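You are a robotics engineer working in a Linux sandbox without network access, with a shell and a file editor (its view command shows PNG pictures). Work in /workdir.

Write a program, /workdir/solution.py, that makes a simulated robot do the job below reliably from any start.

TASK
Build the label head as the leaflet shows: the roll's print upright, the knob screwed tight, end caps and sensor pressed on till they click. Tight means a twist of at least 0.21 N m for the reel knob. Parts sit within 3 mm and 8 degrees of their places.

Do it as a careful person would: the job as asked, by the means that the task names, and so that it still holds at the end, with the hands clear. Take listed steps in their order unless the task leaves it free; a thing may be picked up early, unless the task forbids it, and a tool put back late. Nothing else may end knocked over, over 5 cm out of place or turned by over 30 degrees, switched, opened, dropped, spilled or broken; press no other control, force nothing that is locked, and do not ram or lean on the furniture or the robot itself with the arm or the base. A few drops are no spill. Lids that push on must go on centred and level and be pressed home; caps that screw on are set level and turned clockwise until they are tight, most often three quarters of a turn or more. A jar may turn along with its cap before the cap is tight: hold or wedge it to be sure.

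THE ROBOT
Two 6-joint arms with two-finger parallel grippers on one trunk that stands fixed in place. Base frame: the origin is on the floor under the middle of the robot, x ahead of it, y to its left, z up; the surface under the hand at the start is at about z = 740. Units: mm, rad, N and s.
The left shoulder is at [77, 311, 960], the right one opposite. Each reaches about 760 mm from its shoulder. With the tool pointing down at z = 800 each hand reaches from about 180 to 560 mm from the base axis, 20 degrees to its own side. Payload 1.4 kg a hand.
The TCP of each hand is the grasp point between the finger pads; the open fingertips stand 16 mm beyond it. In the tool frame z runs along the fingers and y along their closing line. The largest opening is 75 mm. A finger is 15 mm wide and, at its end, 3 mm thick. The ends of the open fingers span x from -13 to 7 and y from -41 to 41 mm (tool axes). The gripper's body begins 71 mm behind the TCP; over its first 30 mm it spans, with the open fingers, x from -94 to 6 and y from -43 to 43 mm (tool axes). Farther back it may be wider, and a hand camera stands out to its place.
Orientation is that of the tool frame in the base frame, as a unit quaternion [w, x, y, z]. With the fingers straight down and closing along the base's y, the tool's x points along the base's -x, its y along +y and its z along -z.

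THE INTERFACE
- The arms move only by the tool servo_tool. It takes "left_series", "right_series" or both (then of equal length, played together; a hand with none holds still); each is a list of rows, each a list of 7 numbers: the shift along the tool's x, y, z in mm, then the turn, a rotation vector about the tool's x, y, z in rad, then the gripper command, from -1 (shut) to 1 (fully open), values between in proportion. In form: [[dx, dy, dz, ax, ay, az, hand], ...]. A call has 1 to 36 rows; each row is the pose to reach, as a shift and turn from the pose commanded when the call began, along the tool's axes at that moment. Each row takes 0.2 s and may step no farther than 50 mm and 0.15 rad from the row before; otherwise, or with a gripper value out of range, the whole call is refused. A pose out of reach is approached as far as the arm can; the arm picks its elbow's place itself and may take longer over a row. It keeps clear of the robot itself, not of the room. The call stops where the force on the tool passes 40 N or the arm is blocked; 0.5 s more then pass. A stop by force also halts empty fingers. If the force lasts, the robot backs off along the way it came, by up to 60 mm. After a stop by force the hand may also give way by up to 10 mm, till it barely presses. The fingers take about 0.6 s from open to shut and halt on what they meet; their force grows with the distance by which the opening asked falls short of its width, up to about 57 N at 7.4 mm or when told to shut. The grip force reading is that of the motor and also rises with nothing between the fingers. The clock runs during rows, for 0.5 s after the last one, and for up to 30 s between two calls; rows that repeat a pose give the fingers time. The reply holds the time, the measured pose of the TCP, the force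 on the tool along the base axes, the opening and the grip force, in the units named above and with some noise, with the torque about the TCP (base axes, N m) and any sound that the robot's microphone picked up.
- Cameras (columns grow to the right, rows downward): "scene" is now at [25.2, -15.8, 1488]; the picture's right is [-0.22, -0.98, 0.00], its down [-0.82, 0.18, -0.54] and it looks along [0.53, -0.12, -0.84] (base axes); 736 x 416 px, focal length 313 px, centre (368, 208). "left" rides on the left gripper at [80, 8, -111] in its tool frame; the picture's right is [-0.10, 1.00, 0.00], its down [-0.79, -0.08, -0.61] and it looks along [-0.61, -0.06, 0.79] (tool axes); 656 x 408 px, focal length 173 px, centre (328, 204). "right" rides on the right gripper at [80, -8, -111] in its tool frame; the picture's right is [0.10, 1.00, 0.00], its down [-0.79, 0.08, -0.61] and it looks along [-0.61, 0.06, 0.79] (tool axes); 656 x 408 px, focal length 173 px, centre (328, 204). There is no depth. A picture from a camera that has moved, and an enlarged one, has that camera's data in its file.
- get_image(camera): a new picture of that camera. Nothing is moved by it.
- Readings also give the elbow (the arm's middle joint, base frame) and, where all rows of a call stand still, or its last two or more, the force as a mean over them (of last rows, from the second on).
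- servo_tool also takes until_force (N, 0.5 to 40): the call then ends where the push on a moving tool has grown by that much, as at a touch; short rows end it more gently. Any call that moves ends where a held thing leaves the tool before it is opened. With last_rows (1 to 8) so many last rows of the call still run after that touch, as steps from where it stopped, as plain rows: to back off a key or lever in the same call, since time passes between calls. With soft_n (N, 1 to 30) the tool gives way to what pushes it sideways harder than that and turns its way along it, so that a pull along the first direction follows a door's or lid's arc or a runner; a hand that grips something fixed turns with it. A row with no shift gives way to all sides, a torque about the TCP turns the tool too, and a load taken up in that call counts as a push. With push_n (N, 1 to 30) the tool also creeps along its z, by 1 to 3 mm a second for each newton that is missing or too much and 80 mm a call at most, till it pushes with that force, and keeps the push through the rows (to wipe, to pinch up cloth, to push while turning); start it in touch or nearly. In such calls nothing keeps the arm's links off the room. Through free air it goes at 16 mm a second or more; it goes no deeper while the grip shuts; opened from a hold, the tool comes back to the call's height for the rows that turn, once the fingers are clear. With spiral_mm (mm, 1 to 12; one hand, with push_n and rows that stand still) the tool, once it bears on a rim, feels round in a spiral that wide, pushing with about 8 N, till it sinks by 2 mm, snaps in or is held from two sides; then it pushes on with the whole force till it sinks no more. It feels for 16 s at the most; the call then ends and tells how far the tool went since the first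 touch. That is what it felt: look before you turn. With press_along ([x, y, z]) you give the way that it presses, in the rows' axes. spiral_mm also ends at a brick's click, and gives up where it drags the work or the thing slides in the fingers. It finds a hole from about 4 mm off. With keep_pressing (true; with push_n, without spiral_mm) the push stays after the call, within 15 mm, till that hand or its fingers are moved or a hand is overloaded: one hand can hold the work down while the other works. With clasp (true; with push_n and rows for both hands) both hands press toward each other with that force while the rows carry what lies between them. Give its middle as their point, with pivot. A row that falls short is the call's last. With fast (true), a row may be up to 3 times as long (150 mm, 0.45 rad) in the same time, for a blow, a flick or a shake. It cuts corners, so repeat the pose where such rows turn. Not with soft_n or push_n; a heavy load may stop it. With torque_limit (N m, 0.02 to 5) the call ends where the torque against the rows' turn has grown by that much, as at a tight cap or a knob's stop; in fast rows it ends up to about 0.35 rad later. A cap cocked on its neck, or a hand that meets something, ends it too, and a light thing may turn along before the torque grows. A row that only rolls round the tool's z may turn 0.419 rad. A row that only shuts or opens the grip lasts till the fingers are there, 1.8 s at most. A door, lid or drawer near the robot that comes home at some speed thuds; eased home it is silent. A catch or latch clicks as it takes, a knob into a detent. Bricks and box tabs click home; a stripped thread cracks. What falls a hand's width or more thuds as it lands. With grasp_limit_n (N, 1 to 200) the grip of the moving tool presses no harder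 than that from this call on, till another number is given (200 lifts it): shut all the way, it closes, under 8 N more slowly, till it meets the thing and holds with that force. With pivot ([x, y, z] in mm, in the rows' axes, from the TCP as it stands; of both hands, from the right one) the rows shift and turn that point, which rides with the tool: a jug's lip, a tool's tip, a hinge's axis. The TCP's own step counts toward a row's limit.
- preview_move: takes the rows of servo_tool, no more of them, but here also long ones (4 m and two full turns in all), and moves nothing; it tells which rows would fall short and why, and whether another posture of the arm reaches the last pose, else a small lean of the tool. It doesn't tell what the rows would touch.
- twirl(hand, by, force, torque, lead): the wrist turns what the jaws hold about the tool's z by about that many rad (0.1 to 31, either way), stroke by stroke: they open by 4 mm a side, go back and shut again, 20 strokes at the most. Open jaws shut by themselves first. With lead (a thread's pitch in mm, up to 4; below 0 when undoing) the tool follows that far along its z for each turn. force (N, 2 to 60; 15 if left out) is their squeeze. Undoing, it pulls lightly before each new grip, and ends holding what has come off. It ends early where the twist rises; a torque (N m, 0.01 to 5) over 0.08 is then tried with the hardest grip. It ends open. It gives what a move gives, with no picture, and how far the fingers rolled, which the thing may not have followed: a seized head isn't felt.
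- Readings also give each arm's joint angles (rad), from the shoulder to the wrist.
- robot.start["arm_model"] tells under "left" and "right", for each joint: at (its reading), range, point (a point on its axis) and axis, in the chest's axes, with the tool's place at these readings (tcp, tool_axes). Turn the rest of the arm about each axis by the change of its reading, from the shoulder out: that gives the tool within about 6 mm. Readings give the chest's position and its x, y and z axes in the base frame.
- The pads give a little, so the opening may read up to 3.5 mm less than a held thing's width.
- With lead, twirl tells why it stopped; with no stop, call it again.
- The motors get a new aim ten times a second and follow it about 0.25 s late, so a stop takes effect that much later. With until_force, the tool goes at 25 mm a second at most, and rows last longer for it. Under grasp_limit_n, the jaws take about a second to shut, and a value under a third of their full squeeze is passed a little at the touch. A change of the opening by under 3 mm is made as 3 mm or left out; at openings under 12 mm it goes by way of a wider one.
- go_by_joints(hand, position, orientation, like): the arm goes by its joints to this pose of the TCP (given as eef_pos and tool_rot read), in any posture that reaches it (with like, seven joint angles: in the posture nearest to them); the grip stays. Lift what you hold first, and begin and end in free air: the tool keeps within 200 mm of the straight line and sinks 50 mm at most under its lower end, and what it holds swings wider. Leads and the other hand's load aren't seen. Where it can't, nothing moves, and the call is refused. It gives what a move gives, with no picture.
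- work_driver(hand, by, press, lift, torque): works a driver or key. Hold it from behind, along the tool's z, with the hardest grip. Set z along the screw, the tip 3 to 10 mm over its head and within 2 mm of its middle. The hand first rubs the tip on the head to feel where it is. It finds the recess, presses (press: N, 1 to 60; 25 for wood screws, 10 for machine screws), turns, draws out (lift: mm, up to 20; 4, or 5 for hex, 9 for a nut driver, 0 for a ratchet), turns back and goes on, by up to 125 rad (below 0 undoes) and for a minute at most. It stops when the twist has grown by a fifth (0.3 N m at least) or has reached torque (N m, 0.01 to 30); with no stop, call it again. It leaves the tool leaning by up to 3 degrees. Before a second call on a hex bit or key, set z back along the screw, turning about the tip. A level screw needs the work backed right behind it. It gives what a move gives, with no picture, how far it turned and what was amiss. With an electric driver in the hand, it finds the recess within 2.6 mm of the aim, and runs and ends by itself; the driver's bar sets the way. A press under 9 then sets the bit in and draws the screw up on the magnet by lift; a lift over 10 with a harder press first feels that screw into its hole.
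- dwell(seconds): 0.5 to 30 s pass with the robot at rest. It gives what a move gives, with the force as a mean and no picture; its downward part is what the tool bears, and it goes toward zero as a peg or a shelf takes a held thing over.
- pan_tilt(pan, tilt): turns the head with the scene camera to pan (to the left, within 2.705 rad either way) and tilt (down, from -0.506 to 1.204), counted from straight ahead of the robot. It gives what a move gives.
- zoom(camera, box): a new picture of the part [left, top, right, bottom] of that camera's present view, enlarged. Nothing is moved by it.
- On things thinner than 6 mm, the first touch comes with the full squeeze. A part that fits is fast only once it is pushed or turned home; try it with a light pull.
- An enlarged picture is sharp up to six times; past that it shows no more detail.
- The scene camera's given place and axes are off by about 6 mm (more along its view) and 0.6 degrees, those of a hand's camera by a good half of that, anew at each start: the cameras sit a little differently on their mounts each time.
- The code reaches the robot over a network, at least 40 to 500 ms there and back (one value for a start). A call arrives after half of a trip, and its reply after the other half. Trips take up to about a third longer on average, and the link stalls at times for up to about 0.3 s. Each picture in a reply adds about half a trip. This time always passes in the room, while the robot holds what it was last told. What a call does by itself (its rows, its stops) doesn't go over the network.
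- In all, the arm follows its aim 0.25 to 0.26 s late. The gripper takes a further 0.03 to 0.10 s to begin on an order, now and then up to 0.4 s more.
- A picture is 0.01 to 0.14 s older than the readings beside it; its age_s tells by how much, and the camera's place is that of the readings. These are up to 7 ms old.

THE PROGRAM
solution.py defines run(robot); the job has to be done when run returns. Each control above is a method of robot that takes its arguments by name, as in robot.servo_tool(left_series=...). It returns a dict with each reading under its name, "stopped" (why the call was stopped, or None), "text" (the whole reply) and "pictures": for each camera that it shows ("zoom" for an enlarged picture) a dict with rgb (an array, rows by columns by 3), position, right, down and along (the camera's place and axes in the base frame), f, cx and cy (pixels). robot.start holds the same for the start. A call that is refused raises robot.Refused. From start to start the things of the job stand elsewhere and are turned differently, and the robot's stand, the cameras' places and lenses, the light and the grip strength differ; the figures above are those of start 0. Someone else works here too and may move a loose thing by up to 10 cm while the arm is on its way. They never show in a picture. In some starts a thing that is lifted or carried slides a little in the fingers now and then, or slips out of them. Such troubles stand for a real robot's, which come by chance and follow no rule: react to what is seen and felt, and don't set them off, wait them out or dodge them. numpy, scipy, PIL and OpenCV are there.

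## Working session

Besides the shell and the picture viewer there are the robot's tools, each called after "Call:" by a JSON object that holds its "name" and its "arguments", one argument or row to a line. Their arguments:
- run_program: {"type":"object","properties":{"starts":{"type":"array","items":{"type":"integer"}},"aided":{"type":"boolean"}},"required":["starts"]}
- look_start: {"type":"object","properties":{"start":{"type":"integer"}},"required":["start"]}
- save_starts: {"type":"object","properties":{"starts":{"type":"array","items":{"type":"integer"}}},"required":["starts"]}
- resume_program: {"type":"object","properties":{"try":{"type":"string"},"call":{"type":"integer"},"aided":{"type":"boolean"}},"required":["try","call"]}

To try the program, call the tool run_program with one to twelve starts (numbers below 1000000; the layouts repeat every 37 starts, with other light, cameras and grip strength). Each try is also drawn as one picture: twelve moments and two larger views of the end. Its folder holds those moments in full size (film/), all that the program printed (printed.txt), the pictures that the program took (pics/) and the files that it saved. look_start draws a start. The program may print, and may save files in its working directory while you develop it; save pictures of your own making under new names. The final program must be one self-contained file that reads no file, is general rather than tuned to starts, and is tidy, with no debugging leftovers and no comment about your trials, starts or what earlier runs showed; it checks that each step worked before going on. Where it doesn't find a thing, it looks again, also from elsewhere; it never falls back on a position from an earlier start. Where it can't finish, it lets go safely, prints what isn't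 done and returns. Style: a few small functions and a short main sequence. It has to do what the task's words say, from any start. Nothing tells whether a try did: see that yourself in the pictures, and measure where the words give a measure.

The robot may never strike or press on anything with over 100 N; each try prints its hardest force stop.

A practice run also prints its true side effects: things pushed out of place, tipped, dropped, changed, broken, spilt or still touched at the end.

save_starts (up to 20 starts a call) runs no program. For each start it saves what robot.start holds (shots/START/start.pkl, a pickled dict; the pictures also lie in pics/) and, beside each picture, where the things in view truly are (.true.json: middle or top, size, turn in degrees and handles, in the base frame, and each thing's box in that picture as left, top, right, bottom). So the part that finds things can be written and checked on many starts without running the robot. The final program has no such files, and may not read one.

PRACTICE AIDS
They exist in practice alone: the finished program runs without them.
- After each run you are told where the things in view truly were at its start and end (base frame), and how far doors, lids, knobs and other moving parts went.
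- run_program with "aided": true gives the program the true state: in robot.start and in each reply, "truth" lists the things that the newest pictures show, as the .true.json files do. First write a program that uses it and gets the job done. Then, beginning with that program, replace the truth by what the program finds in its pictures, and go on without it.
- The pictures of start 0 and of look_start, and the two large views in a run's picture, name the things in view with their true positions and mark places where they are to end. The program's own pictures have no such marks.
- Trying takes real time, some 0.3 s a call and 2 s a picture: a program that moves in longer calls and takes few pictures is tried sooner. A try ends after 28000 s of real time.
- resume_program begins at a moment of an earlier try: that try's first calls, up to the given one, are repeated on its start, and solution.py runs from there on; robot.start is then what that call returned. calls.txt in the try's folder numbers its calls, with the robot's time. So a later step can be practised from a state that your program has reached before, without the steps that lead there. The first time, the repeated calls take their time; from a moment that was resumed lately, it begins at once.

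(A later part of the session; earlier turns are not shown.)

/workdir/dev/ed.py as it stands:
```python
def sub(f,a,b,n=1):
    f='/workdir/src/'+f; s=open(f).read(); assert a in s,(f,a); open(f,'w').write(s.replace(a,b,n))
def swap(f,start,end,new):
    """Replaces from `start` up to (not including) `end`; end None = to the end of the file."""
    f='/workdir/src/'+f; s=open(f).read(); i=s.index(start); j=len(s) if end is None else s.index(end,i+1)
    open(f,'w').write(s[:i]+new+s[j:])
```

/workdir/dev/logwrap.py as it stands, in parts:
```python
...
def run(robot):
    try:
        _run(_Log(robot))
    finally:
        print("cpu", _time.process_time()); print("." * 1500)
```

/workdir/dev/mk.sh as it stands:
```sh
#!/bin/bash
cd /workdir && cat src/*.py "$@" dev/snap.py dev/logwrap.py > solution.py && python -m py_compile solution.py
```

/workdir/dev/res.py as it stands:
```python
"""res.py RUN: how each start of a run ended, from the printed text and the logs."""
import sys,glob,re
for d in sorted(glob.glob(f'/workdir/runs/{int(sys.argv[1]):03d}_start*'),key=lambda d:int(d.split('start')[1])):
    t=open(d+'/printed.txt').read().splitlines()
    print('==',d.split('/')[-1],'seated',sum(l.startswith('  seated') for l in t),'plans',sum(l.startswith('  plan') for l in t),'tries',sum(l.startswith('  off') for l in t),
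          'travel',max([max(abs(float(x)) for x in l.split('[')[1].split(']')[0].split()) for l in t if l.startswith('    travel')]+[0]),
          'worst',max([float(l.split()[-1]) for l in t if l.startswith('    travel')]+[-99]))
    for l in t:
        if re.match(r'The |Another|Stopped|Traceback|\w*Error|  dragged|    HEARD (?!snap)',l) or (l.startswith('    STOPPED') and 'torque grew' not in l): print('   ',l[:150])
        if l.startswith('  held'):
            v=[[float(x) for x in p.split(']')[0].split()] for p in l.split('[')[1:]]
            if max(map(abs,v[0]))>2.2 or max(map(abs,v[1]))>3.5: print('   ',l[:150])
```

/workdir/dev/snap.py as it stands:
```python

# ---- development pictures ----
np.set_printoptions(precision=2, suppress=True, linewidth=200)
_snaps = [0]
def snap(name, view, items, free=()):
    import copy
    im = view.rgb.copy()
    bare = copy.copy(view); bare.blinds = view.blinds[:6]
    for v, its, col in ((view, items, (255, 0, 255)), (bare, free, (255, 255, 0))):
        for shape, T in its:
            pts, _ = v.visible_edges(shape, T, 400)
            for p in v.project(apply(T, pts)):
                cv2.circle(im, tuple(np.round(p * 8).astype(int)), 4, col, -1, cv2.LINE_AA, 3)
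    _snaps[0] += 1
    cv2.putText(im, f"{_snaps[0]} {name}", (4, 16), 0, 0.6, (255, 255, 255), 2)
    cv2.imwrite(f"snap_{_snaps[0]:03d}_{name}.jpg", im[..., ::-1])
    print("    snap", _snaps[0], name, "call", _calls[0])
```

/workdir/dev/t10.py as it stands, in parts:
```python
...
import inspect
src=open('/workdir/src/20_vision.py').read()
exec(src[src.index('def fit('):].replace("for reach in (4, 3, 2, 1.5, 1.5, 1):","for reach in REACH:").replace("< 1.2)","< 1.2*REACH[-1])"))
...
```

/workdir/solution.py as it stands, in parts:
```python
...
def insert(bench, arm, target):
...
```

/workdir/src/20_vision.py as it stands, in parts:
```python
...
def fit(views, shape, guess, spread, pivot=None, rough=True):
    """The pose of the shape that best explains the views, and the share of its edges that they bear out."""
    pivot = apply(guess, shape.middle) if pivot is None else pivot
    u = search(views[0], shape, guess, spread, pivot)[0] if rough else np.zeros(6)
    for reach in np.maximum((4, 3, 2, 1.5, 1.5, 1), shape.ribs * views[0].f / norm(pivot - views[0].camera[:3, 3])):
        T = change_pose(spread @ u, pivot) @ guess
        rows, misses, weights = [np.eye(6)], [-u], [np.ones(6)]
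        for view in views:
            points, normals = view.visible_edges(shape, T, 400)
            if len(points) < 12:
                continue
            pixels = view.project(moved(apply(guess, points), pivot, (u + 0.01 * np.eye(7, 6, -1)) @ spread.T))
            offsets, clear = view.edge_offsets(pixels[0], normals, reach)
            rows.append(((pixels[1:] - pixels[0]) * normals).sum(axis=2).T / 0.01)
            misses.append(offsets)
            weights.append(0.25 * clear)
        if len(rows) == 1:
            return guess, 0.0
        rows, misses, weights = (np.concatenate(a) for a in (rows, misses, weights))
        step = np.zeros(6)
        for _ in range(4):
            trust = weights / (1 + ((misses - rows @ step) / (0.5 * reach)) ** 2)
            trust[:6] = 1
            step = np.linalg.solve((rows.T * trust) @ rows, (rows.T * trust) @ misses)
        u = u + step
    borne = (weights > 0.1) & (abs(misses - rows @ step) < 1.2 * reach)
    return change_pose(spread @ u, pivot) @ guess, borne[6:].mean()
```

Call:
{"name": "run_program", "arguments": {
  "starts": [6,10,15,16,14,1],
  "aided": true
}}

```text
start 6: the program crashed; ended at 22 s after 22 calls; force stops 0; side effects: none; picture: runs/024_start6/film.png
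truly, at the start (base frame, mm): label head plate middle [514.0, 68.0, 786.0], turned -88.0 degrees; reel hub middle [488.0, 382.0, 762.0], turned -32.0 degrees; narrow label roll middle [425.0, 494.0, 760.0], turned -151.0 degrees; reel disc middle [380.0, 86.0, 747.0], turned 90.0 degrees; guide roller middle [394.0, 348.0, 761.0], turned -97.0 degrees; guide roller middle [394.0, 272.0, 761.0], turned -114.0 degrees; drive roller middle [626.0, -316.0, 761.0], turned 42.0 degrees; card core middle [604.0, -116.0, 761.0], turned 137.0 degrees; peel block middle [455.0, -121.0, 761.0], turned -53.0 degrees; reel knob middle [578.0, 315.0, 748.0], turned -115.0 degrees; end cap middle [542.0, -229.0, 747.0], turned 30.0 degrees; end cap middle [590.0, -246.0, 747.0], turned 141.0 degrees; gap sensor middle [719.0, -221.0, 749.0], turned -22.0 degrees
truly, at the end (base frame, mm): label head plate middle [514.0, 68.0, 786.0], turned -88.0 degrees; reel hub middle [488.0, 382.0, 762.0], turned -32.0 degrees; reel disc middle [380.0, 86.0, 747.0], turned 90.0 degrees; guide roller middle [394.0, 348.0, 761.0], turned -97.0 degrees; guide roller middle [394.0, 272.0, 761.0], turned -114.0 degrees; drive roller middle [626.0, -316.0, 761.0], turned 42.0 degrees; card core middle [604.0, -116.0, 761.0], turned 137.0 degrees; peel block middle [455.0, -121.0, 761.0], turned -53.0 degrees; reel knob middle [578.0, 315.0, 748.0], turned -115.0 degrees; end cap middle [542.0, -229.0, 747.0], turned 30.0 degrees; end cap middle [590.0, -246.0, 747.0], turned 141.0 degrees; gap sensor middle [719.0, -221.0, 749.0], turned -22.0 degrees; label head leaflet middle [788.0, 63.0, 873.0], turned -92.0 degrees
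...................................................................................................................................................................................................................................................................................................................................................................................................................................................................................................................................................................................................................................................................................................................................................................................................................................................................................................................................................................................................................................................................................................................................................................................................................................................................................................................................................................................................................................................................................................
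Traceback (most recent call last):
  File "solution.py", line 1514, in run
    _run(_Log(robot))
    ~~~~^^^^^^^^^^^^^
  File "solution.py", line 1457, in run
    persist(bench, calibrate, arm)
    ~~~~~~~^^^^^^^^^^^^^^^^^^^^^^^
  File "solution.py", line 1446, in persist
    if step(bench, thing):
       ~~~~^^^^^^^^^^^^^^
  File "solution.py", line 1069, in calibrate
    seen, borne = fit([view], PLATE, plate, spread, view.camera[:3, 3])
                  ~~~^^^^^^^^^^^^^^^^^^^^^^^^^^^^^^^^^^^^^^^^^^^^^^^^^^
  File "solution.py", line 372, in fit
    offsets, clear = view.edge_offsets(pixels[0], normals, reach)
                     ~~~~~~~~~~~~~~~~~^^^^^^^^^^^^^^^^^^^^^^^^^^^
  File "solution.py", line 314, in edge_offsets
    steps = np.arange(-2 * reach - 1.5, 2 * reach + 1.6, 0.5)
ValueError: arange: cannot compute length

start 10: the program crashed; ended at 32 s after 23 calls; force stops 0; side effects: none; picture: runs/024_start10/film.png
truly, at the start (base frame, mm): label head plate middle [579.0, -122.0, 786.0], turned 1.0 degrees; reel hub middle [543.0, 151.0, 762.0], turned -61.0 degrees; narrow label roll middle [451.0, 309.0, 760.0], turned 47.0 degrees; reel disc middle [374.0, 70.0, 747.0], turned -60.0 degrees; guide roller middle [447.0, 380.0, 761.0], turned 125.0 degrees; guide roller middle [662.0, 65.0, 761.0], turned -168.0 degrees; drive roller middle [381.0, -303.0, 761.0], turned 55.0 degrees; card core middle [403.0, -234.0, 761.0], turned -13.0 degrees; peel block middle [470.0, -387.0, 761.0], turned -156.0 degrees; reel knob middle [639.0, 195.0, 748.0], turned 150.0 degrees; end cap middle [471.0, -2.0, 747.0], turned 91.0 degrees; gap sensor middle [526.0, -262.0, 749.0], turned -34.0 degrees
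truly, at the end (base frame, mm): label head plate middle [579.0, -122.0, 786.0], turned 1.0 degrees; reel hub middle [543.0, 151.0, 762.0], turned -61.0 degrees; reel disc middle [374.0, 70.0, 747.0], turned -60.0 degrees; guide roller middle [662.0, 65.0, 761.0], turned -168.0 degrees; drive roller middle [381.0, -303.0, 761.0], turned 55.0 degrees; card core middle [403.0, -234.0, 761.0], turned -13.0 degrees; peel block middle [470.0, -387.0, 761.0], turned -156.0 degrees; reel knob middle [639.0, 195.0, 748.0], turned 150.0 degrees; end cap middle [471.0, -2.0, 747.0], turned 91.0 degrees; end cap middle [796.0, -286.0, 747.0], turned -154.0 degrees; gap sensor middle [526.0, -262.0, 749.0], turned -34.0 degrees; label head leaflet middle [866.0, 15.0, 873.0], turned -82.0 degrees
...................................................................................................................................................................................................................................................................................................................................................................................................................................................................................................................................................................................................................................................................................................................................................................................................................................................................................................................................................................................................................................................................................................................................................................................................................................................................................................................................................................................................................................................................................................
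Traceback (most recent call last):
  File "solution.py", line 1514, in run
    _run(_Log(robot))
    ~~~~^^^^^^^^^^^^^
  File "solution.py", line 1457, in run
    persist(bench, calibrate, arm)
    ~~~~~~~^^^^^^^^^^^^^^^^^^^^^^^
  File "solution.py", line 1446, in persist
    if step(bench, thing):
       ~~~~^^^^^^^^^^^^^^
  File "solution.py", line 1069, in calibrate
    seen, borne = fit([view], PLATE, plate, spread, view.camera[:3, 3])
                  ~~~^^^^^^^^^^^^^^^^^^^^^^^^^^^^^^^^^^^^^^^^^^^^^^^^^^
  File "solution.py", line 372, in fit
    offsets, clear = view.edge_offsets(pixels[0], normals, reach)
                     ~~~~~~~~~~~~~~~~~^^^^^^^^^^^^^^^^^^^^^^^^^^^
  File "solution.py", line 314, in edge_offsets
    steps = np.arange(-2 * reach - 1.5, 2 * reach + 1.6, 0.5)
ValueError: arange: cannot compute length

start 15: the program crashed; ended at 27 s after 27 calls; force stops 0; side effects: none; picture: runs/024_start15/film.png
truly, at the start (base frame, mm): label head plate middle [478.0, -113.0, 786.0], turned -102.0 degrees; reel hub middle [370.0, 107.0, 762.0], turned 23.0 degrees; narrow label roll middle [377.0, 329.0, 760.0], turned -9.0 degrees; reel disc middle [515.0, 183.0, 747.0], turned 140.0 degrees; guide roller middle [659.0, 131.0, 761.0], turned -148.0 degrees; guide roller middle [620.0, -73.0, 761.0], turned 26.0 degrees; drive roller middle [345.0, -490.0, 761.0], turned 49.0 degrees; card core middle [408.0, -328.0, 761.0], turned -170.0 degrees; peel block middle [341.0, -405.0, 761.0], turned -79.0 degrees; reel knob middle [380.0, 244.0, 748.0], turned 115.0 degrees; end cap middle [634.0, -167.0, 747.0], turned 144.0 degrees; end cap middle [631.0, -253.0, 747.0], turned -162.0 degrees; gap sensor middle [639.0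, -345.0, 749.0], turned 174.0 degrees
truly, at the end (base frame, mm): label head plate middle [478.0, -113.0, 786.0], turned -102.0 degrees; reel hub middle [370.0, 107.0, 762.0], turned 23.0 degrees; reel disc middle [515.0, 183.0, 747.0], turned 140.0 degrees; guide roller middle [659.0, 131.0, 761.0], turned -148.0 degrees; guide roller middle [620.0, -73.0, 761.0], turned 26.0 degrees; drive roller middle [345.0, -490.0, 761.0], turned 49.0 degrees; card core middle [408.0, -328.0, 761.0], turned -170.0 degrees; peel block middle [341.0, -405.0, 761.0], turned -79.0 degrees; end cap middle [634.0, -167.0, 747.0], turned 144.0 degrees; end cap middle [631.0, -253.0, 747.0], turned -162.0 degrees; gap sensor middle [639.0, -345.0, 749.0], turned 174.0 degrees; label head leaflet middle [833.0, -50.0, 873.0], turned -81.0 degrees
...................................................................................................................................................................................................................................................................................................................................................................................................................................................................................................................................................................................................................................................................................................................................................................................................................................................................................................................................................................................................................................................................................................................................................................................................................................................................................................................................................................................................................................................................................................
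Traceback (most recent call last):
  File "solution.py", line 1514, in run
    _run(_Log(robot))
    ~~~~^^^^^^^^^^^^^
  File "solution.py", line 1457, in run
    persist(bench, calibrate, arm)
    ~~~~~~~^^^^^^^^^^^^^^^^^^^^^^^
  File "solution.py", line 1446, in persist
    if step(bench, thing):
       ~~~~^^^^^^^^^^^^^^
  File "solution.py", line 1069, in calibrate
    seen, borne = fit([view], PLATE, plate, spread, view.camera[:3, 3])
                  ~~~^^^^^^^^^^^^^^^^^^^^^^^^^^^^^^^^^^^^^^^^^^^^^^^^^^
  File "solution.py", line 372, in fit
    offsets, clear = view.edge_offsets(pixels[0], normals, reach)
                     ~~~~~~~~~~~~~~~~~^^^^^^^^^^^^^^^^^^^^^^^^^^^
  File "solution.py", line 314, in edge_offsets
    steps = np.arange(-2 * reach - 1.5, 2 * reach + 1.6, 0.5)
ValueError: arange: cannot compute length

start 16: the program crashed; ended at 26 s after 22 calls; force stops 0; side effects: none; picture: runs/024_start16/film.png
truly, at the start (base frame, mm): label head plate middle [347.0, -104.0, 786.0], turned 61.0 degrees; reel hub middle [284.0, 116.0, 762.0], turned -95.0 degrees; narrow label roll middle [327.0, 240.0, 760.0], turned -19.0 degrees; reel disc middle [580.0, 141.0, 747.0], turned -171.0 degrees; guide roller middle [530.0, -88.0, 761.0], turned -42.0 degrees; guide roller middle [510.0, 68.0, 761.0], turned -105.0 degrees; drive roller middle [410.0, -522.0, 761.0], turned 47.0 degrees; card core middle [273.0, -302.0, 761.0], turned -149.0 degrees; peel block middle [533.0, 5.0, 761.0], turned -144.0 degrees; reel knob middle [445.0, 221.0, 748.0], turned -160.0 degrees; end cap middle [304.0, -430.0, 747.0], turned 71.0 degrees; end cap middle [440.0, -460.0, 747.0], turned -66.0 degrees; gap sensor middle [585.0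, -460.0, 749.0], turned 37.0 degrees
truly, at the end (base frame, mm): label head plate middle [347.0, -104.0, 786.0], turned 61.0 degrees; reel hub middle [284.0, 116.0, 762.0], turned -95.0 degrees; narrow label roll middle [327.0, 240.0, 760.0], turned -19.0 degrees; reel disc middle [580.0, 141.0, 747.0], turned -171.0 degrees; guide roller middle [530.0, -88.0, 761.0], turned -42.0 degrees; guide roller middle [510.0, 68.0, 761.0], turned -105.0 degrees; drive roller middle [410.0, -522.0, 761.0], turned 47.0 degrees; card core middle [273.0, -302.0, 761.0], turned -149.0 degrees; peel block middle [533.0, 5.0, 761.0], turned -144.0 degrees; end cap middle [304.0, -430.0, 747.0], turned 71.0 degrees; end cap middle [440.0, -460.0, 747.0], turned -66.0 degrees; gap sensor middle [585.0, -460.0, 749.0], turned 37.0 degrees
...................................................................................................................................................................................................................................................................................................................................................................................................................................................................................................................................................................................................................................................................................................................................................................................................................................................................................................................................................................................................................................................................................................................................................................................................................................................................................................................................................................................................................................................................................................
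Traceback (most recent call last):
  File "solution.py", line 1514, in run
    _run(_Log(robot))
    ~~~~^^^^^^^^^^^^^
  File "solution.py", line 1457, in run
    persist(bench, calibrate, arm)
    ~~~~~~~^^^^^^^^^^^^^^^^^^^^^^^
  File "solution.py", line 1446, in persist
    if step(bench, thing):
       ~~~~^^^^^^^^^^^^^^
  File "solution.py", line 1069, in calibrate
    seen, borne = fit([view], PLATE, plate, spread, view.camera[:3, 3])
                  ~~~^^^^^^^^^^^^^^^^^^^^^^^^^^^^^^^^^^^^^^^^^^^^^^^^^^
  File "solution.py", line 372, in fit
    offsets, clear = view.edge_offsets(pixels[0], normals, reach)
                     ~~~~~~~~~~~~~~~~~^^^^^^^^^^^^^^^^^^^^^^^^^^^
  File "solution.py", line 314, in edge_offsets
    steps = np.arange(-2 * reach - 1.5, 2 * reach + 1.6, 0.5)
ValueError: arange: cannot compute length

start 14: the program crashed; ended at 24 s after 21 calls; force stops 0; side effects: none; picture: runs/024_start14/film.png
truly, at the start (base frame, mm): label head plate middle [472.0, -101.0, 786.0], turned -12.0 degrees; reel hub middle [411.0, 352.0, 762.0], turned -51.0 degrees; narrow label roll middle [624.0, 254.0, 760.0], turned -32.0 degrees; reel disc middle [475.0, 91.0, 747.0], turned 123.0 degrees; guide roller middle [344.0, 222.0, 761.0], turned -10.0 degrees; guide roller middle [578.0, 29.0, 761.0], turned -109.0 degrees; drive roller middle [665.0, -143.0, 761.0], turned -9.0 degrees; card core middle [424.0, -418.0, 761.0], turned -116.0 degrees; peel block middle [680.0, -62.0, 761.0], turned -105.0 degrees; reel knob middle [677.0, 119.0, 748.0], turned -179.0 degrees; end cap middle [329.0, -244.0, 747.0], turned -17.0 degrees; end cap middle [548.0, -404.0, 747.0], turned -137.0 degrees; gap sensor middle [415.0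, -345.0, 749.0], turned 28.0 degrees
truly, at the end (base frame, mm): label head plate middle [472.0, -101.0, 786.0], turned -12.0 degrees; narrow label roll middle [624.0, 254.0, 760.0], turned -32.0 degrees; reel disc middle [475.0, 91.0, 747.0], turned 123.0 degrees; guide roller middle [344.0, 222.0, 761.0], turned -10.0 degrees; guide roller middle [578.0, 29.0, 761.0], turned -109.0 degrees; drive roller middle [665.0, -143.0, 761.0], turned -9.0 degrees; card core middle [424.0, -418.0, 761.0], turned -116.0 degrees; peel block middle [680.0, -62.0, 761.0], turned -105.0 degrees; reel knob middle [677.0, 119.0, 748.0], turned -179.0 degrees; end cap middle [329.0, -244.0, 747.0], turned -17.0 degrees; end cap middle [548.0, -404.0, 747.0], turned -137.0 degrees; gap sensor middle [415.0, -345.0, 749.0], turned 28.0 degrees
...................................................................................................................................................................................................................................................................................................................................................................................................................................................................................................................................................................................................................................................................................................................................................................................................................................................................................................................................................................................................................................................................................................................................................................................................................................................................................................................................................................................................................................................................................................
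Traceback (most recent call last):
  File "solution.py", line 1514, in run
    _run(_Log(robot))
    ~~~~^^^^^^^^^^^^^
  File "solution.py", line 1457, in run
    persist(bench, calibrate, arm)
    ~~~~~~~^^^^^^^^^^^^^^^^^^^^^^^
  File "solution.py", line 1446, in persist
    if step(bench, thing):
       ~~~~^^^^^^^^^^^^^^
  File "solution.py", line 1069, in calibrate
    seen, borne = fit([view], PLATE, plate, spread, view.camera[:3, 3])
                  ~~~^^^^^^^^^^^^^^^^^^^^^^^^^^^^^^^^^^^^^^^^^^^^^^^^^^
  File "solution.py", line 372, in fit
    offsets, clear = view.edge_offsets(pixels[0], normals, reach)
                     ~~~~~~~~~~~~~~~~~^^^^^^^^^^^^^^^^^^^^^^^^^^^
  File "solution.py", line 314, in edge_offsets
    steps = np.arange(-2 * reach - 1.5, 2 * reach + 1.6, 0.5)
ValueError: arange: cannot compute length

start 1: the program crashed; ended at 40 s after 24 calls; force stops 0; side effects: none; picture: runs/024_start1/film.png
truly, at the start (base frame, mm): label head plate middle [571.0, 58.0, 786.0], turned -78.0 degrees; reel hub middle [646.0, 406.0, 762.0], turned 5.0 degrees; narrow label roll middle [441.0, 288.0, 760.0], turned -156.0 degrees; reel disc middle [383.0, 1.0, 747.0], turned 155.0 degrees; guide roller middle [712.0, 90.0, 761.0], turned -103.0 degrees; guide roller middle [378.0, 90.0, 761.0], turned 125.0 degrees; drive roller middle [438.0, -261.0, 761.0], turned -50.0 degrees; card core middle [638.0, -345.0, 761.0], turned 161.0 degrees; peel block middle [588.0, -264.0, 761.0], turned 86.0 degrees; reel knob middle [430.0, 133.0, 748.0], turned 139.0 degrees; end cap middle [627.0, -251.0, 747.0], turned -158.0 degrees; end cap middle [562.0, -429.0, 747.0], turned -60.0 degrees; gap sensor middle [480.0, -374.0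, 749.0], turned 155.0 degrees
truly, at the end (base frame, mm): label head plate middle [571.0, 58.0, 786.0], turned -78.0 degrees; reel hub middle [646.0, 406.0, 762.0], turned 5.0 degrees; narrow label roll middle [441.0, 288.0, 760.0], turned -156.0 degrees; reel disc middle [383.0, 1.0, 747.0], turned 155.0 degrees; guide roller middle [712.0, 90.0, 761.0], turned -103.0 degrees; guide roller middle [378.0, 90.0, 761.0], turned 125.0 degrees; drive roller middle [438.0, -261.0, 761.0], turned -50.0 degrees; card core middle [638.0, -345.0, 761.0], turned 161.0 degrees; peel block middle [588.0, -264.0, 761.0], turned 86.0 degrees; reel knob middle [430.0, 133.0, 748.0], turned 139.0 degrees; end cap middle [627.0, -251.0, 747.0], turned -158.0 degrees; end cap middle [562.0, -429.0, 747.0], turned -60.0 degrees; gap sensor middle [480.0, -374.0, 749.0], turned 155.0 degrees
...................................................................................................................................................................................................................................................................................................................................................................................................................................................................................................................................................................................................................................................................................................................................................................................................................................................................................................................................................................................................................................................................................................................................................................................................................................................................................................................................................................................................................................................................................................
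Traceback (most recent call last):
  File "solution.py", line 1514, in run
    _run(_Log(robot))
    ~~~~^^^^^^^^^^^^^
  File "solution.py", line 1457, in run
    persist(bench, calibrate, arm)
    ~~~~~~~^^^^^^^^^^^^^^^^^^^^^^^
  File "solution.py", line 1446, in persist
    if step(bench, thing):
       ~~~~^^^^^^^^^^^^^^
  File "solution.py", line 1069, in calibrate
    seen, borne = fit([view], PLATE, plate, spread, view.camera[:3, 3])
                  ~~~^^^^^^^^^^^^^^^^^^^^^^^^^^^^^^^^^^^^^^^^^^^^^^^^^^
  File "solution.py", line 372, in fit
    offsets, clear = view.edge_offsets(pixels[0], normals, reach)
                     ~~~~~~~~~~~~~~~~~^^^^^^^^^^^^^^^^^^^^^^^^^^^
  File "solution.py", line 314, in edge_offsets
    steps = np.arange(-2 * reach - 1.5, 2 * reach + 1.6, 0.5)
ValueError: arange: cannot compute length
```

```bash
cd /workdir && python - <<'E'
import sys; sys.path.insert(0,'dev')
from ed import *
sub('20_vision.py','''    for reach in np.maximum((4, 3, 2, 1.5, 1.5, 1), shape.ribs * views[0].f / norm(pivot - views[0].camera[:3, 3])):
''','''    ribs = shape.ribs * views[0].f / norm((guess - views[0].camera)[:3, 3])
    for reach in np.maximum((4, 3, 2, 1.5, 1.5, 1), ribs):
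''')
E
dev/mk.sh; python -m pyflakes solution.py 2>&1 | head; rm -rf runs/024_* runs/016_* runs/0{01,02,03,04,05,06,07,08,09}_*/pics; df -h /workdir | tail -1
```

```text
python3.13: No module named pyflakes
/dev/vda        252G  5.9G   76G   8% /
```

Call:
{"name": "run_program", "arguments": {
  "starts": [16],
  "aided": true
}}

```text
start 16: the program ran to its end; ended at 913 s after 533 calls; force stops 0; side effects: none; picture: runs/025_start16/film.png
truly, at the start (base frame, mm): label head plate middle [347.0, -104.0, 786.0], turned 61.0 degrees; reel hub middle [284.0, 116.0, 762.0], turned -95.0 degrees; narrow label roll middle [327.0, 240.0, 760.0], turned -19.0 degrees; reel disc middle [580.0, 141.0, 747.0], turned -171.0 degrees; guide roller middle [530.0, -88.0, 761.0], turned -42.0 degrees; guide roller middle [510.0, 68.0, 761.0], turned -105.0 degrees; drive roller middle [410.0, -522.0, 761.0], turned 47.0 degrees; card core middle [273.0, -302.0, 761.0], turned -149.0 degrees; peel block middle [533.0, 5.0, 761.0], turned -144.0 degrees; reel knob middle [445.0, 221.0, 748.0], turned -160.0 degrees; end cap middle [304.0, -430.0, 747.0], turned 71.0 degrees; end cap middle [440.0, -460.0, 747.0], turned -66.0 degrees; gap sensor middle [585.0, -460.0, 749.0], turned 37.0 degrees
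truly, at the end (base frame, mm): label head plate middle [347.0, -104.0, 786.0], turned 61.0 degrees; reel hub middle [285.0, -173.0, 781.0], turned -11.0 degrees; narrow label roll middle [285.0, -173.0, 782.0], turned 169.0 degrees; reel disc middle [285.0, -172.0, 811.0], turned 74.0 degrees; guide roller middle [372.0, -152.0, 780.0], turned 110.0 degrees; guide roller middle [307.0, -95.0, 780.0], turned 54.0 degrees; drive roller middle [347.0, -53.0, 780.0], turned 150.0 degrees; card core middle [368.0, 6.0, 780.0], turned -78.0 degrees; peel block middle [434.0, -39.0, 777.0], turned -119.0 degrees; reel knob middle [285.0, -173.0, 827.0], turned 103.0 degrees; end cap middle [306.0, -95.0, 808.0], turned 135.0 degrees; end cap middle [371.0, -152.0, 808.0], turned -8.0 degrees; gap sensor middle [401.0, -100.0, 780.0], turned -120.0 degrees
all 517
  plate [ 0.12 -0.46  1.38] [ 0.11 -0.15 -0.09] 0.89
    snap 126 wide call 517
  off (0, 0) [-0.29  1.    0.66] [ 0.02 -0.04  0.04] 1.33
    settle [ 0.78 -0.36  0.47] [ 0.02  0.04 -0.09] [-0.2  0.7  0.1]
  bear 4.0 3.0 [-0.03 -1.1   0.59] [ 0.12 -0.08 -0.01] [-1.   0.7  1.6] False
  bear -1 3.0 [-0.85 -1.69  0.1 ] [ 0.13 -0.08  0.24] [-0.2 -0.1  5.1] False
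  bear 0.1 6 [-0.08 -0.84  0.02] [0.19 0.02 0.24] [ 1.3 -0.5  7.1] False
  bear 0.0 9 [ 0.14 -0.99 -0.42] [-0.03 -0.13  0.09] [ 0.  -1.1 10.2] False
  bear -0.4 12 [ 0.33 -1.37 -0.43] [ 0.02 -0.29  0.19] [ 0.7  0.4 12.5] False
    HEARD snap
  bear -0.4 15 [ 0.51 -0.79 -2.01] [-0.02 -0.13  0.25] [ 1.2  1.2 15.3] True
  bear -2.0 0.0 [-1.12 -0.86 -0.48] [0.19 0.02 0.24] [ 0.9 -0.5 -0.2] True
  plate [-0.39  0.53  1.59] [ 0.09 -0.05  0.07] 0.88
    snap 127 wide call 530
  seated gap sensor [ 0.23 -0.5   0.09] [-0.64 -0.62 -0.22] 0.77
    snap 128 seated call 530
    travel [ 1.9 -0.2 -0.8] 228 388 800 -9.7
cpu 48.020761291
............................................................................................................................................................................................................................................................................................................................................................................................................................................................................................................................................................................................................................................................................................................................................................................................................................................................................................................................................................................................................................................................................................................................................................................................................................................................................................................................................................................................................................................................................................................................................................
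```

```bash
cd /workdir && sed -i 's/"\." \* 1500/"." * 2600/' dev/logwrap.py && dev/mk.sh && python dev/res.py 25 && rm -rf src_025 && cp -r src src_025
```

```text
== 025_start16 seated 12 plans 15 tries 16 travel 4.8 worst 1.6
      held gap sensor [ 1.5   0.36 -2.61] [ 0.38 -4.8  -0.11] 0.6 0.92 0.91
```

Call:
{"name": "run_program", "arguments": {
  "starts": [6,10,15,14,1,3,4,8],
  "aided": true
}}

```text
start 6: the program ran to its end; ended at 1062 s after 657 calls; force stops 0; side effects: none; picture: runs/026_start6/film.png
truly, at the start (base frame, mm): label head plate middle [514.0, 68.0, 786.0], turned -88.0 degrees; reel hub middle [488.0, 382.0, 762.0], turned -32.0 degrees; narrow label roll middle [425.0, 494.0, 760.0], turned -151.0 degrees; reel disc middle [380.0, 86.0, 747.0], turned 90.0 degrees; guide roller middle [394.0, 348.0, 761.0], turned -97.0 degrees; guide roller middle [394.0, 272.0, 761.0], turned -114.0 degrees; drive roller middle [626.0, -316.0, 761.0], turned 42.0 degrees; card core middle [604.0, -116.0, 761.0], turned 137.0 degrees; peel block middle [455.0, -121.0, 761.0], turned -53.0 degrees; reel knob middle [578.0, 315.0, 748.0], turned -115.0 degrees; end cap middle [542.0, -229.0, 747.0], turned 30.0 degrees; end cap middle [590.0, -246.0, 747.0], turned 141.0 degrees; gap sensor middle [719.0, -221.0, 749.0], turned -22.0 degrees
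truly, at the end (base frame, mm): label head plate middle [514.0, 69.0, 786.0], turned -88.0 degrees; reel hub middle [531.0, 159.0, 781.0], turned 45.0 degrees; narrow label roll middle [531.0, 159.0, 782.0], turned 96.0 degrees; reel disc middle [531.0, 159.0, 811.0], turned 108.0 degrees; guide roller middle [554.0, 82.0, 780.0], turned 136.0 degrees; guide roller middle [468.0, 97.0, 780.0], turned 161.0 degrees; drive roller middle [541.0, 25.0, 780.0], turned 92.0 degrees; card core middle [554.0, -36.0, 780.0], turned 110.0 degrees; peel block middle [473.0, -32.0, 777.0], turned 92.0 degrees; reel knob middle [531.0, 159.0, 827.0], turned 132.0 degrees; end cap middle [554.0, 82.0, 808.0], turned -152.0 degrees; end cap middle [468.0, 97.0, 808.0], turned 168.0 degrees; gap sensor middle [470.0, 37.0, 780.0], turned -87.0 degrees
............................................................................................................................................................................................................................................................................................................................................................................................................................................................................................................................................................................................................................................................................................................................................................................................................................................................................................................................................................................................................................................................................................................................................................................................................................................................................................................................................................................................................................................................................................................................................................................................................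.......................................................................................................................................................................................................................................................................................................................................................................................................................................................................................................................................................................................................................................................................................................................................................................................................................................................................................................................................................................................

start 10: the program ran to its end; ended at 1542 s after 829 calls; force stops 0; side effects: none; picture: runs/026_start10/film.png
truly, at the start (base frame, mm): label head plate middle [579.0, -122.0, 786.0], turned 1.0 degrees; reel hub middle [543.0, 151.0, 762.0], turned -61.0 degrees; narrow label roll middle [451.0, 309.0, 760.0], turned 47.0 degrees; reel disc middle [374.0, 70.0, 747.0], turned -60.0 degrees; guide roller middle [447.0, 380.0, 761.0], turned 125.0 degrees; guide roller middle [662.0, 65.0, 761.0], turned -168.0 degrees; drive roller middle [381.0, -303.0, 761.0], turned 55.0 degrees; card core middle [403.0, -234.0, 761.0], turned -13.0 degrees; peel block middle [470.0, -387.0, 761.0], turned -156.0 degrees; reel knob middle [639.0, 195.0, 748.0], turned 150.0 degrees; end cap middle [471.0, -2.0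, 747.0], turned 91.0 degrees; gap sensor middle [526.0, -262.0, 749.0], turned -34.0 degrees
truly, at the end (base frame, mm): label head plate middle [525.0, -100.0, 786.0], turned 1.0 degrees; reel hub middle [434.0, -82.0, 781.0], turned -150.0 degrees; narrow label roll middle [433.0, -82.0, 782.0], turned 65.0 degrees; reel disc middle [434.0, -82.0, 811.0], turned 173.0 degrees; guide roller middle [496.0, -145.0, 780.0], turned -87.0 degrees; guide roller middle [512.0, -60.0, 780.0], turned 150.0 degrees; drive roller middle [569.0, -74.0, 780.0], turned 2.0 degrees; card core middle [630.0, -62.0, 780.0], turned 65.0 degrees; peel block middle [626.0, -142.0, 777.0], turned -179.0 degrees; reel knob middle [434.0, -82.0, 827.0], turned 152.0 degrees; end cap middle [496.0, -146.0, 808.0], turned -13.0 degrees; end cap middle [512.0, -60.0, 808.0], turned -76.0 degrees; gap sensor middle [556.0, -144.0, 780.0], turned -179.0 degrees
..................................................................................................................................................................................................................................................................................................................................................................................................................................................................................................................................................................................................................................................................................................................................................................................................................................................................................................................................................................................................................................................................................................................................................................................................................................................................................................................................................................................................................................................................................................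.................................................................................................................................................................................................................................................................................................................................................................................................................................................................................................................................................................................................................................................................................................................................................................................................................................................................................................................................................................................................................................................................................................

start 15: the program ran to its end; ended at 1150 s after 699 calls; force stops 0; side effects: none; picture: runs/026_start15/film.png
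truly, at the start (base frame, mm): label head plate middle [478.0, -113.0, 786.0], turned -102.0 degrees; reel hub middle [370.0, 107.0, 762.0], turned 23.0 degrees; narrow label roll middle [377.0, 329.0, 760.0], turned -9.0 degrees; reel disc middle [515.0, 183.0, 747.0], turned 140.0 degrees; guide roller middle [659.0, 131.0, 761.0], turned -148.0 degrees; guide roller middle [620.0, -73.0, 761.0], turned 26.0 degrees; drive roller middle [345.0, -490.0, 761.0], turned 49.0 degrees; card core middle [408.0, -328.0, 761.0], turned -170.0 degrees; peel block middle [341.0, -405.0, 761.0], turned -79.0 degrees; reel knob middle [380.0, 244.0, 748.0], turned 115.0 degrees; end cap middle [634.0, -167.0, 747.0], turned 144.0 degrees; end cap middle [631.0, -253.0, 747.0], turned -162.0 degrees; gap sensor middle [639.0, -345.0, 749.0], turned 174.0 degrees
truly, at the end (base frame, mm): label head plate middle [479.0, -113.0, 786.0], turned -103.0 degrees; reel hub middle [517.0, -29.0, 781.0], turned 27.0 degrees; narrow label roll middle [517.0, -29.0, 782.0], turned 1.0 degrees; reel disc middle [518.0, -29.0, 811.0], turned 169.0 degrees; guide roller middle [441.0, -74.0, 780.0], turned 170.0 degrees; guide roller middle [520.0, -110.0, 780.0], turned 73.0 degrees; drive roller middle [493.0, -163.0, 780.0], turned 77.0 degrees; card core middle [490.0, -224.0, 780.0], turned 122.0 degrees; peel block middle [413.0, -201.0, 777.0], turned 78.0 degrees; reel knob middle [518.0, -30.0, 827.0], turned -49.0 degrees; end cap middle [441.0, -74.0, 808.0], turned 56.0 degrees; end cap middle [520.0, -110.0, 808.0], turned 155.0 degrees; gap sensor middle [428.0, -133.0, 780.0], turned 77.0 degrees
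................................................................................................................................................................................................................................................................................................................................................................................................................................................................................................................................................................................................................................................................................................................................................................................................................................................................................................................................................................................................................................................................................................................................................................................................................................................................................................................................................................................................................................................................................................................................................................................................................................................................................................................................................................................................................................................................................................................................................................................................................................................................................................................................................................................................................................................................................................................................................................................................................................................................................................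...................................................................................................

start 14: the program ran to its end; ended at 843 s after 512 calls; force stops 0; side effects: none; picture: runs/026_start14/film.png
truly, at the start (base frame, mm): label head plate middle [472.0, -101.0, 786.0], turned -12.0 degrees; reel hub middle [411.0, 352.0, 762.0], turned -51.0 degrees; narrow label roll middle [624.0, 254.0, 760.0], turned -32.0 degrees; reel disc middle [475.0, 91.0, 747.0], turned 123.0 degrees; guide roller middle [344.0, 222.0, 761.0], turned -10.0 degrees; guide roller middle [578.0, 29.0, 761.0], turned -109.0 degrees; drive roller middle [665.0, -143.0, 761.0], turned -9.0 degrees; card core middle [424.0, -418.0, 761.0], turned -116.0 degrees; peel block middle [680.0, -62.0, 761.0], turned -105.0 degrees; reel knob middle [677.0, 119.0, 748.0], turned -179.0 degrees; end cap middle [329.0, -244.0, 747.0], turned -17.0 degrees; end cap middle [548.0, -404.0, 747.0], turned -137.0 degrees; gap sensor middle [415.0, -345.0, 749.0], turned 28.0 degrees
truly, at the end (base frame, mm): label head plate middle [472.0, -99.0, 786.0], turned -13.0 degrees; reel hub middle [388.0, -59.0, 781.0], turned 150.0 degrees; narrow label roll middle [388.0, -59.0, 782.0], turned -8.0 degrees; reel disc middle [389.0, -59.0, 811.0], turned -79.0 degrees; guide roller middle [432.0, -135.0, 780.0], turned -126.0 degrees; guide roller middle [470.0, -57.0, 780.0], turned -91.0 degrees; drive roller middle [521.0, -85.0, 780.0], turned 76.0 degrees; card core middle [584.0, -88.0, 780.0], turned -102.0 degrees; peel block middle [559.0, -165.0, 777.0], turned -13.0 degrees; reel knob middle [389.0, -59.0, 827.0], turned 159.0 degrees; end cap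 middle [432.0, -136.0, 808.0], turned -33.0 degrees; end cap middle [469.0, -57.0, 808.0], turned -105.0 degrees; gap sensor middle [491.0, -149.0, 780.0], turned 166.0 degrees
..............................................................................................................................................................................................................................................................................................................................................................................................................................................................................................................................................................................................................................................................................................................................................................................................................................................................................................................................................................................................................................................................................................................................................................................................................................................................................................................................................................................................................................................................................................................................................................................................................................................................................................................................................................................................................................................................................................................................................................................................................................................................................................................................................................................................................................................................................................................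.....................................................................................................................................................................................................................................................................................

start 1: the program ran to its end; ended at 1253 s after 571 calls; force stops 0; side effects: none; picture: runs/026_start1/film.png
truly, at the start (base frame, mm): label head plate middle [571.0, 58.0, 786.0], turned -78.0 degrees; reel hub middle [646.0, 406.0, 762.0], turned 5.0 degrees; narrow label roll middle [441.0, 288.0, 760.0], turned -156.0 degrees; reel disc middle [383.0, 1.0, 747.0], turned 155.0 degrees; guide roller middle [712.0, 90.0, 761.0], turned -103.0 degrees; guide roller middle [378.0, 90.0, 761.0], turned 125.0 degrees; drive roller middle [438.0, -261.0, 761.0], turned -50.0 degrees; card core middle [638.0, -345.0, 761.0], turned 161.0 degrees; peel block middle [588.0, -264.0, 761.0], turned 86.0 degrees; reel knob middle [430.0, 133.0, 748.0], turned 139.0 degrees; end cap middle [627.0, -251.0, 747.0], turned -158.0 degrees; end cap middle [562.0, -429.0, 747.0], turned -60.0 degrees; gap sensor middle [480.0, -374.0, 749.0], turned 155.0 degrees
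truly, at the end (base frame, mm): label head plate middle [571.0, 58.0, 786.0], turned -78.0 degrees; reel hub middle [572.0, 150.0, 781.0], turned -47.0 degrees; narrow label roll middle [572.0, 149.0, 782.0], turned -121.0 degrees; reel disc middle [573.0, 150.0, 811.0], turned -134.0 degrees; guide roller middle [608.0, 78.0, 780.0], turned -159.0 degrees; guide roller middle [522.0, 78.0, 780.0], turned 30.0 degrees; drive roller middle [438.0, -261.0, 761.0], turned -50.0 degrees; card core middle [638.0, -345.0, 761.0], turned 161.0 degrees; peel block middle [588.0, -264.0, 761.0], turned 86.0 degrees; reel knob middle [573.0, 150.0, 827.0], turned 33.0 degrees; end cap middle [627.0, -251.0, 747.0], turned -158.0 degrees; end cap middle [608.0, 78.0, 808.0], turned 115.0 degrees; gap sensor middle [480.0, -374.0, 749.0], turned 155.0 degrees
................................................................................................................................................................................................................................................................................................................................................................................................................................................................................................................................................................................................................................................................................................................................................................................................................................................................................................................................................................................................................................................................................................................................................................................................................................................................................................................................................................................................................................................................................................................................................................................................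...................................................................................................................................................................................................................................................................................................................................................................................................................................................................................................................................................................................................................................................................................................................................................................................................................................................................................................................................................................................................

start 3: the program ran to its end; ended at 1089 s after 590 calls; force stops 0; side effects: none; picture: runs/026_start3/film.png
truly, at the start (base frame, mm): label head plate middle [466.0, -117.0, 786.0], turned 174.0 degrees; reel hub middle [401.0, 64.0, 762.0], turned 55.0 degrees; narrow label roll middle [410.0, 350.0, 760.0], turned -35.0 degrees; reel disc middle [490.0, 234.0, 747.0], turned 139.0 degrees; guide roller middle [314.0, 28.0, 761.0], turned 2.0 degrees; guide roller middle [335.0, 171.0, 761.0], turned 19.0 degrees; drive roller middle [524.0, -461.0, 761.0], turned 52.0 degrees; card core middle [344.0, -286.0, 761.0], turned -110.0 degrees; peel block middle [280.0, -155.0, 761.0], turned -100.0 degrees; reel knob middle [557.0, 90.0, 748.0], turned 10.0 degrees; end cap middle [645.0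, -137.0, 747.0], turned 78.0 degrees; end cap middle [584.0, -252.0, 747.0], turned 49.0 degrees; gap sensor middle [579.0, -379.0, 749.0], turned -150.0 degrees
truly, at the end (base frame, mm): label head plate middle [466.0, -117.0, 786.0], turned 174.0 degrees; reel hub middle [554.0, -147.0, 781.0], turned -17.0 degrees; narrow label roll middle [555.0, -148.0, 782.0], turned 65.0 degrees; reel disc middle [554.0, -146.0, 811.0], turned 138.0 degrees; guide roller middle [501.0, -76.0, 780.0], turned -63.0 degrees; guide roller middle [475.0, -159.0, 780.0], turned -75.0 degrees; drive roller middle [419.0, -137.0, 780.0], turned 83.0 degrees; card core middle [357.0, -141.0, 780.0], turned -135.0 degrees; peel block middle [372.0, -61.0, 777.0], turned 174.0 degrees; reel knob middle [554.0, -147.0, 827.0], turned -120.0 degrees; end cap middle [474.0, -158.0, 808.0], turned 15.0 degrees; end cap middle [501.0, -76.0, 808.0], turned -30.0 degrees; gap sensor middle [441.0, -69.0, 780.0], turned 173.0 degrees
.......................................................................................................................................................................................................................................................................................................................................................................................................................................................................................................................................................................................................................................................................................................................................................................................................................................................................................................................................................................................................................................................................................................................................................................................................................................................................................................................................................................................................................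............................................................................................................................................................................................................................................................................................................................................................................................................................................................................................................................................................................................................................................................................................................................................................................................................................................................................................................................................................................................................................................................................................................................................................................

start 4: the program ran to its end; ended at 1072 s after 661 calls; force stops 0; side effects: none; picture: runs/026_start4/film.png
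truly, at the start (base frame, mm): label head plate middle [456.0, 32.0, 786.0], turned 8.0 degrees; reel hub middle [302.0, 219.0, 762.0], turned -93.0 degrees; narrow label roll middle [271.0, 335.0, 760.0], turned 32.0 degrees; reel disc middle [407.0, 249.0, 747.0], turned 163.0 degrees; guide roller middle [481.0, -96.0, 761.0], turned -152.0 degrees; guide roller middle [417.0, 355.0, 761.0], turned -91.0 degrees; drive roller middle [310.0, -278.0, 761.0], turned 56.0 degrees; card core middle [385.0, -214.0, 761.0], turned 30.0 degrees; peel block middle [293.0, -177.0, 761.0], turned 141.0 degrees; reel knob middle [497.0, 170.0, 748.0], turned -131.0 degrees; end cap middle [418.0, -144.0, 747.0], turned -154.0 degrees; end cap middle [375.0, -333.0, 747.0], turned -42.0 degrees; gap sensor middle [547.0, -424.0, 749.0], turned 141.0 degrees
truly, at the end (base frame, mm): label head plate middle [456.0, 32.0, 786.0], turned 8.0 degrees; reel hub middle [364.0, 39.0, 781.0], turned -89.0 degrees; narrow label roll middle [365.0, 40.0, 782.0], turned 48.0 degrees; reel disc middle [364.0, 39.0, 811.0], turned 170.0 degrees; guide roller middle [439.0, 70.0, 780.0], turned -73.0 degrees; guide roller middle [433.0, -17.0, 780.0], turned 148.0 degrees; drive roller middle [497.0, 63.0, 780.0], turned -82.0 degrees; card core middle [555.0, 82.0, 780.0], turned 10.0 degrees; peel block middle [293.0, -177.0, 761.0], turned 141.0 degrees; reel knob middle [364.0, 39.0, 827.0], turned -161.0 degrees; end cap middle [432.0, -17.0, 808.0], turned -54.0 degrees; end cap middle [438.0, 70.0, 808.0], turned -72.0 degrees; gap sensor middle [547.0, -424.0, 749.0], turned 141.0 degrees
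................................................................................................................................................................................................................................................................................................................................................................................................................................................................................................................................................................................................................................................................................................................................................................................................................................................................................................................................................................................................................................................................................................................................................................................................................................................................................................................................................................................................................................................................................................................................................................................................................................................................................................................................................................................................................................................................................................................................................................................................................................................................................................................................................................................................................................................................................................................................................................................................................................................................................................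...................................................................................................

start 8: the program ran to its end; ended at 1081 s after 550 calls; force stops 0; side effects: none; picture: runs/026_start8/film.png
truly, at the start (base frame, mm): label head plate middle [372.0, -82.0, 786.0], turned 88.0 degrees; reel hub middle [292.0, 156.0, 762.0], turned 35.0 degrees; narrow label roll middle [473.0, 252.0, 760.0], turned -178.0 degrees; reel disc middle [532.0, -12.0, 747.0], turned 96.0 degrees; guide roller middle [260.0, -168.0, 761.0], turned -60.0 degrees; guide roller middle [475.0, 153.0, 761.0], turned -4.0 degrees; drive roller middle [552.0, -397.0, 761.0], turned -74.0 degrees; card core middle [459.0, -401.0, 761.0], turned 10.0 degrees; peel block middle [219.0, -407.0, 761.0], turned 134.0 degrees; reel knob middle [498.0, 91.0, 748.0], turned 117.0 degrees; end cap middle [537.0, -182.0, 747.0], turned 179.0 degrees; end cap middle [221.0, -335.0, 747.0], turned 154.0 degrees; gap sensor middle [276.0, -301.0, 749.0], turned -14.0 degrees
truly, at the end (base frame, mm): label head plate middle [405.0, -135.0, 786.0], turned 88.0 degrees; reel hub middle [382.0, -225.0, 781.0], turned 71.0 degrees; narrow label roll middle [382.0, -225.0, 782.0], turned 142.0 degrees; reel disc middle [382.0, -223.0, 811.0], turned 140.0 degrees; guide roller middle [365.0, -146.0, 780.0], turned -14.0 degrees; guide roller middle [449.0, -166.0, 780.0], turned 37.0 degrees; drive roller middle [382.0, -89.0, 780.0], turned -3.0 degrees; card core middle [374.0, -28.0, 780.0], turned 95.0 degrees; peel block middle [453.0, -36.0, 777.0], turned -92.0 degrees; reel knob middle [382.0, -224.0, 827.0], turned 141.0 degrees; end cap middle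 [449.0, -166.0, 808.0], turned -18.0 degrees; end cap middle [365.0, -145.0, 808.0], turned -167.0 degrees; gap sensor middle [451.0, -107.0, 780.0], turned -92.0 degrees
....................................................................................................................................................................................................................................................................................................................................................................................................................................................................................................................................................................................................................................................................................................................................................................................................................................................................................................................................................................................................................................................................................................................................................................................................................................................................................................................................................................................................................................................................................................................................................................................................................................................................................................................................................................................................................................................................................................................................................................................................................................................................................................................................................................................................................................................................................................................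...............................................................................................................................................................................................................................................................................
```

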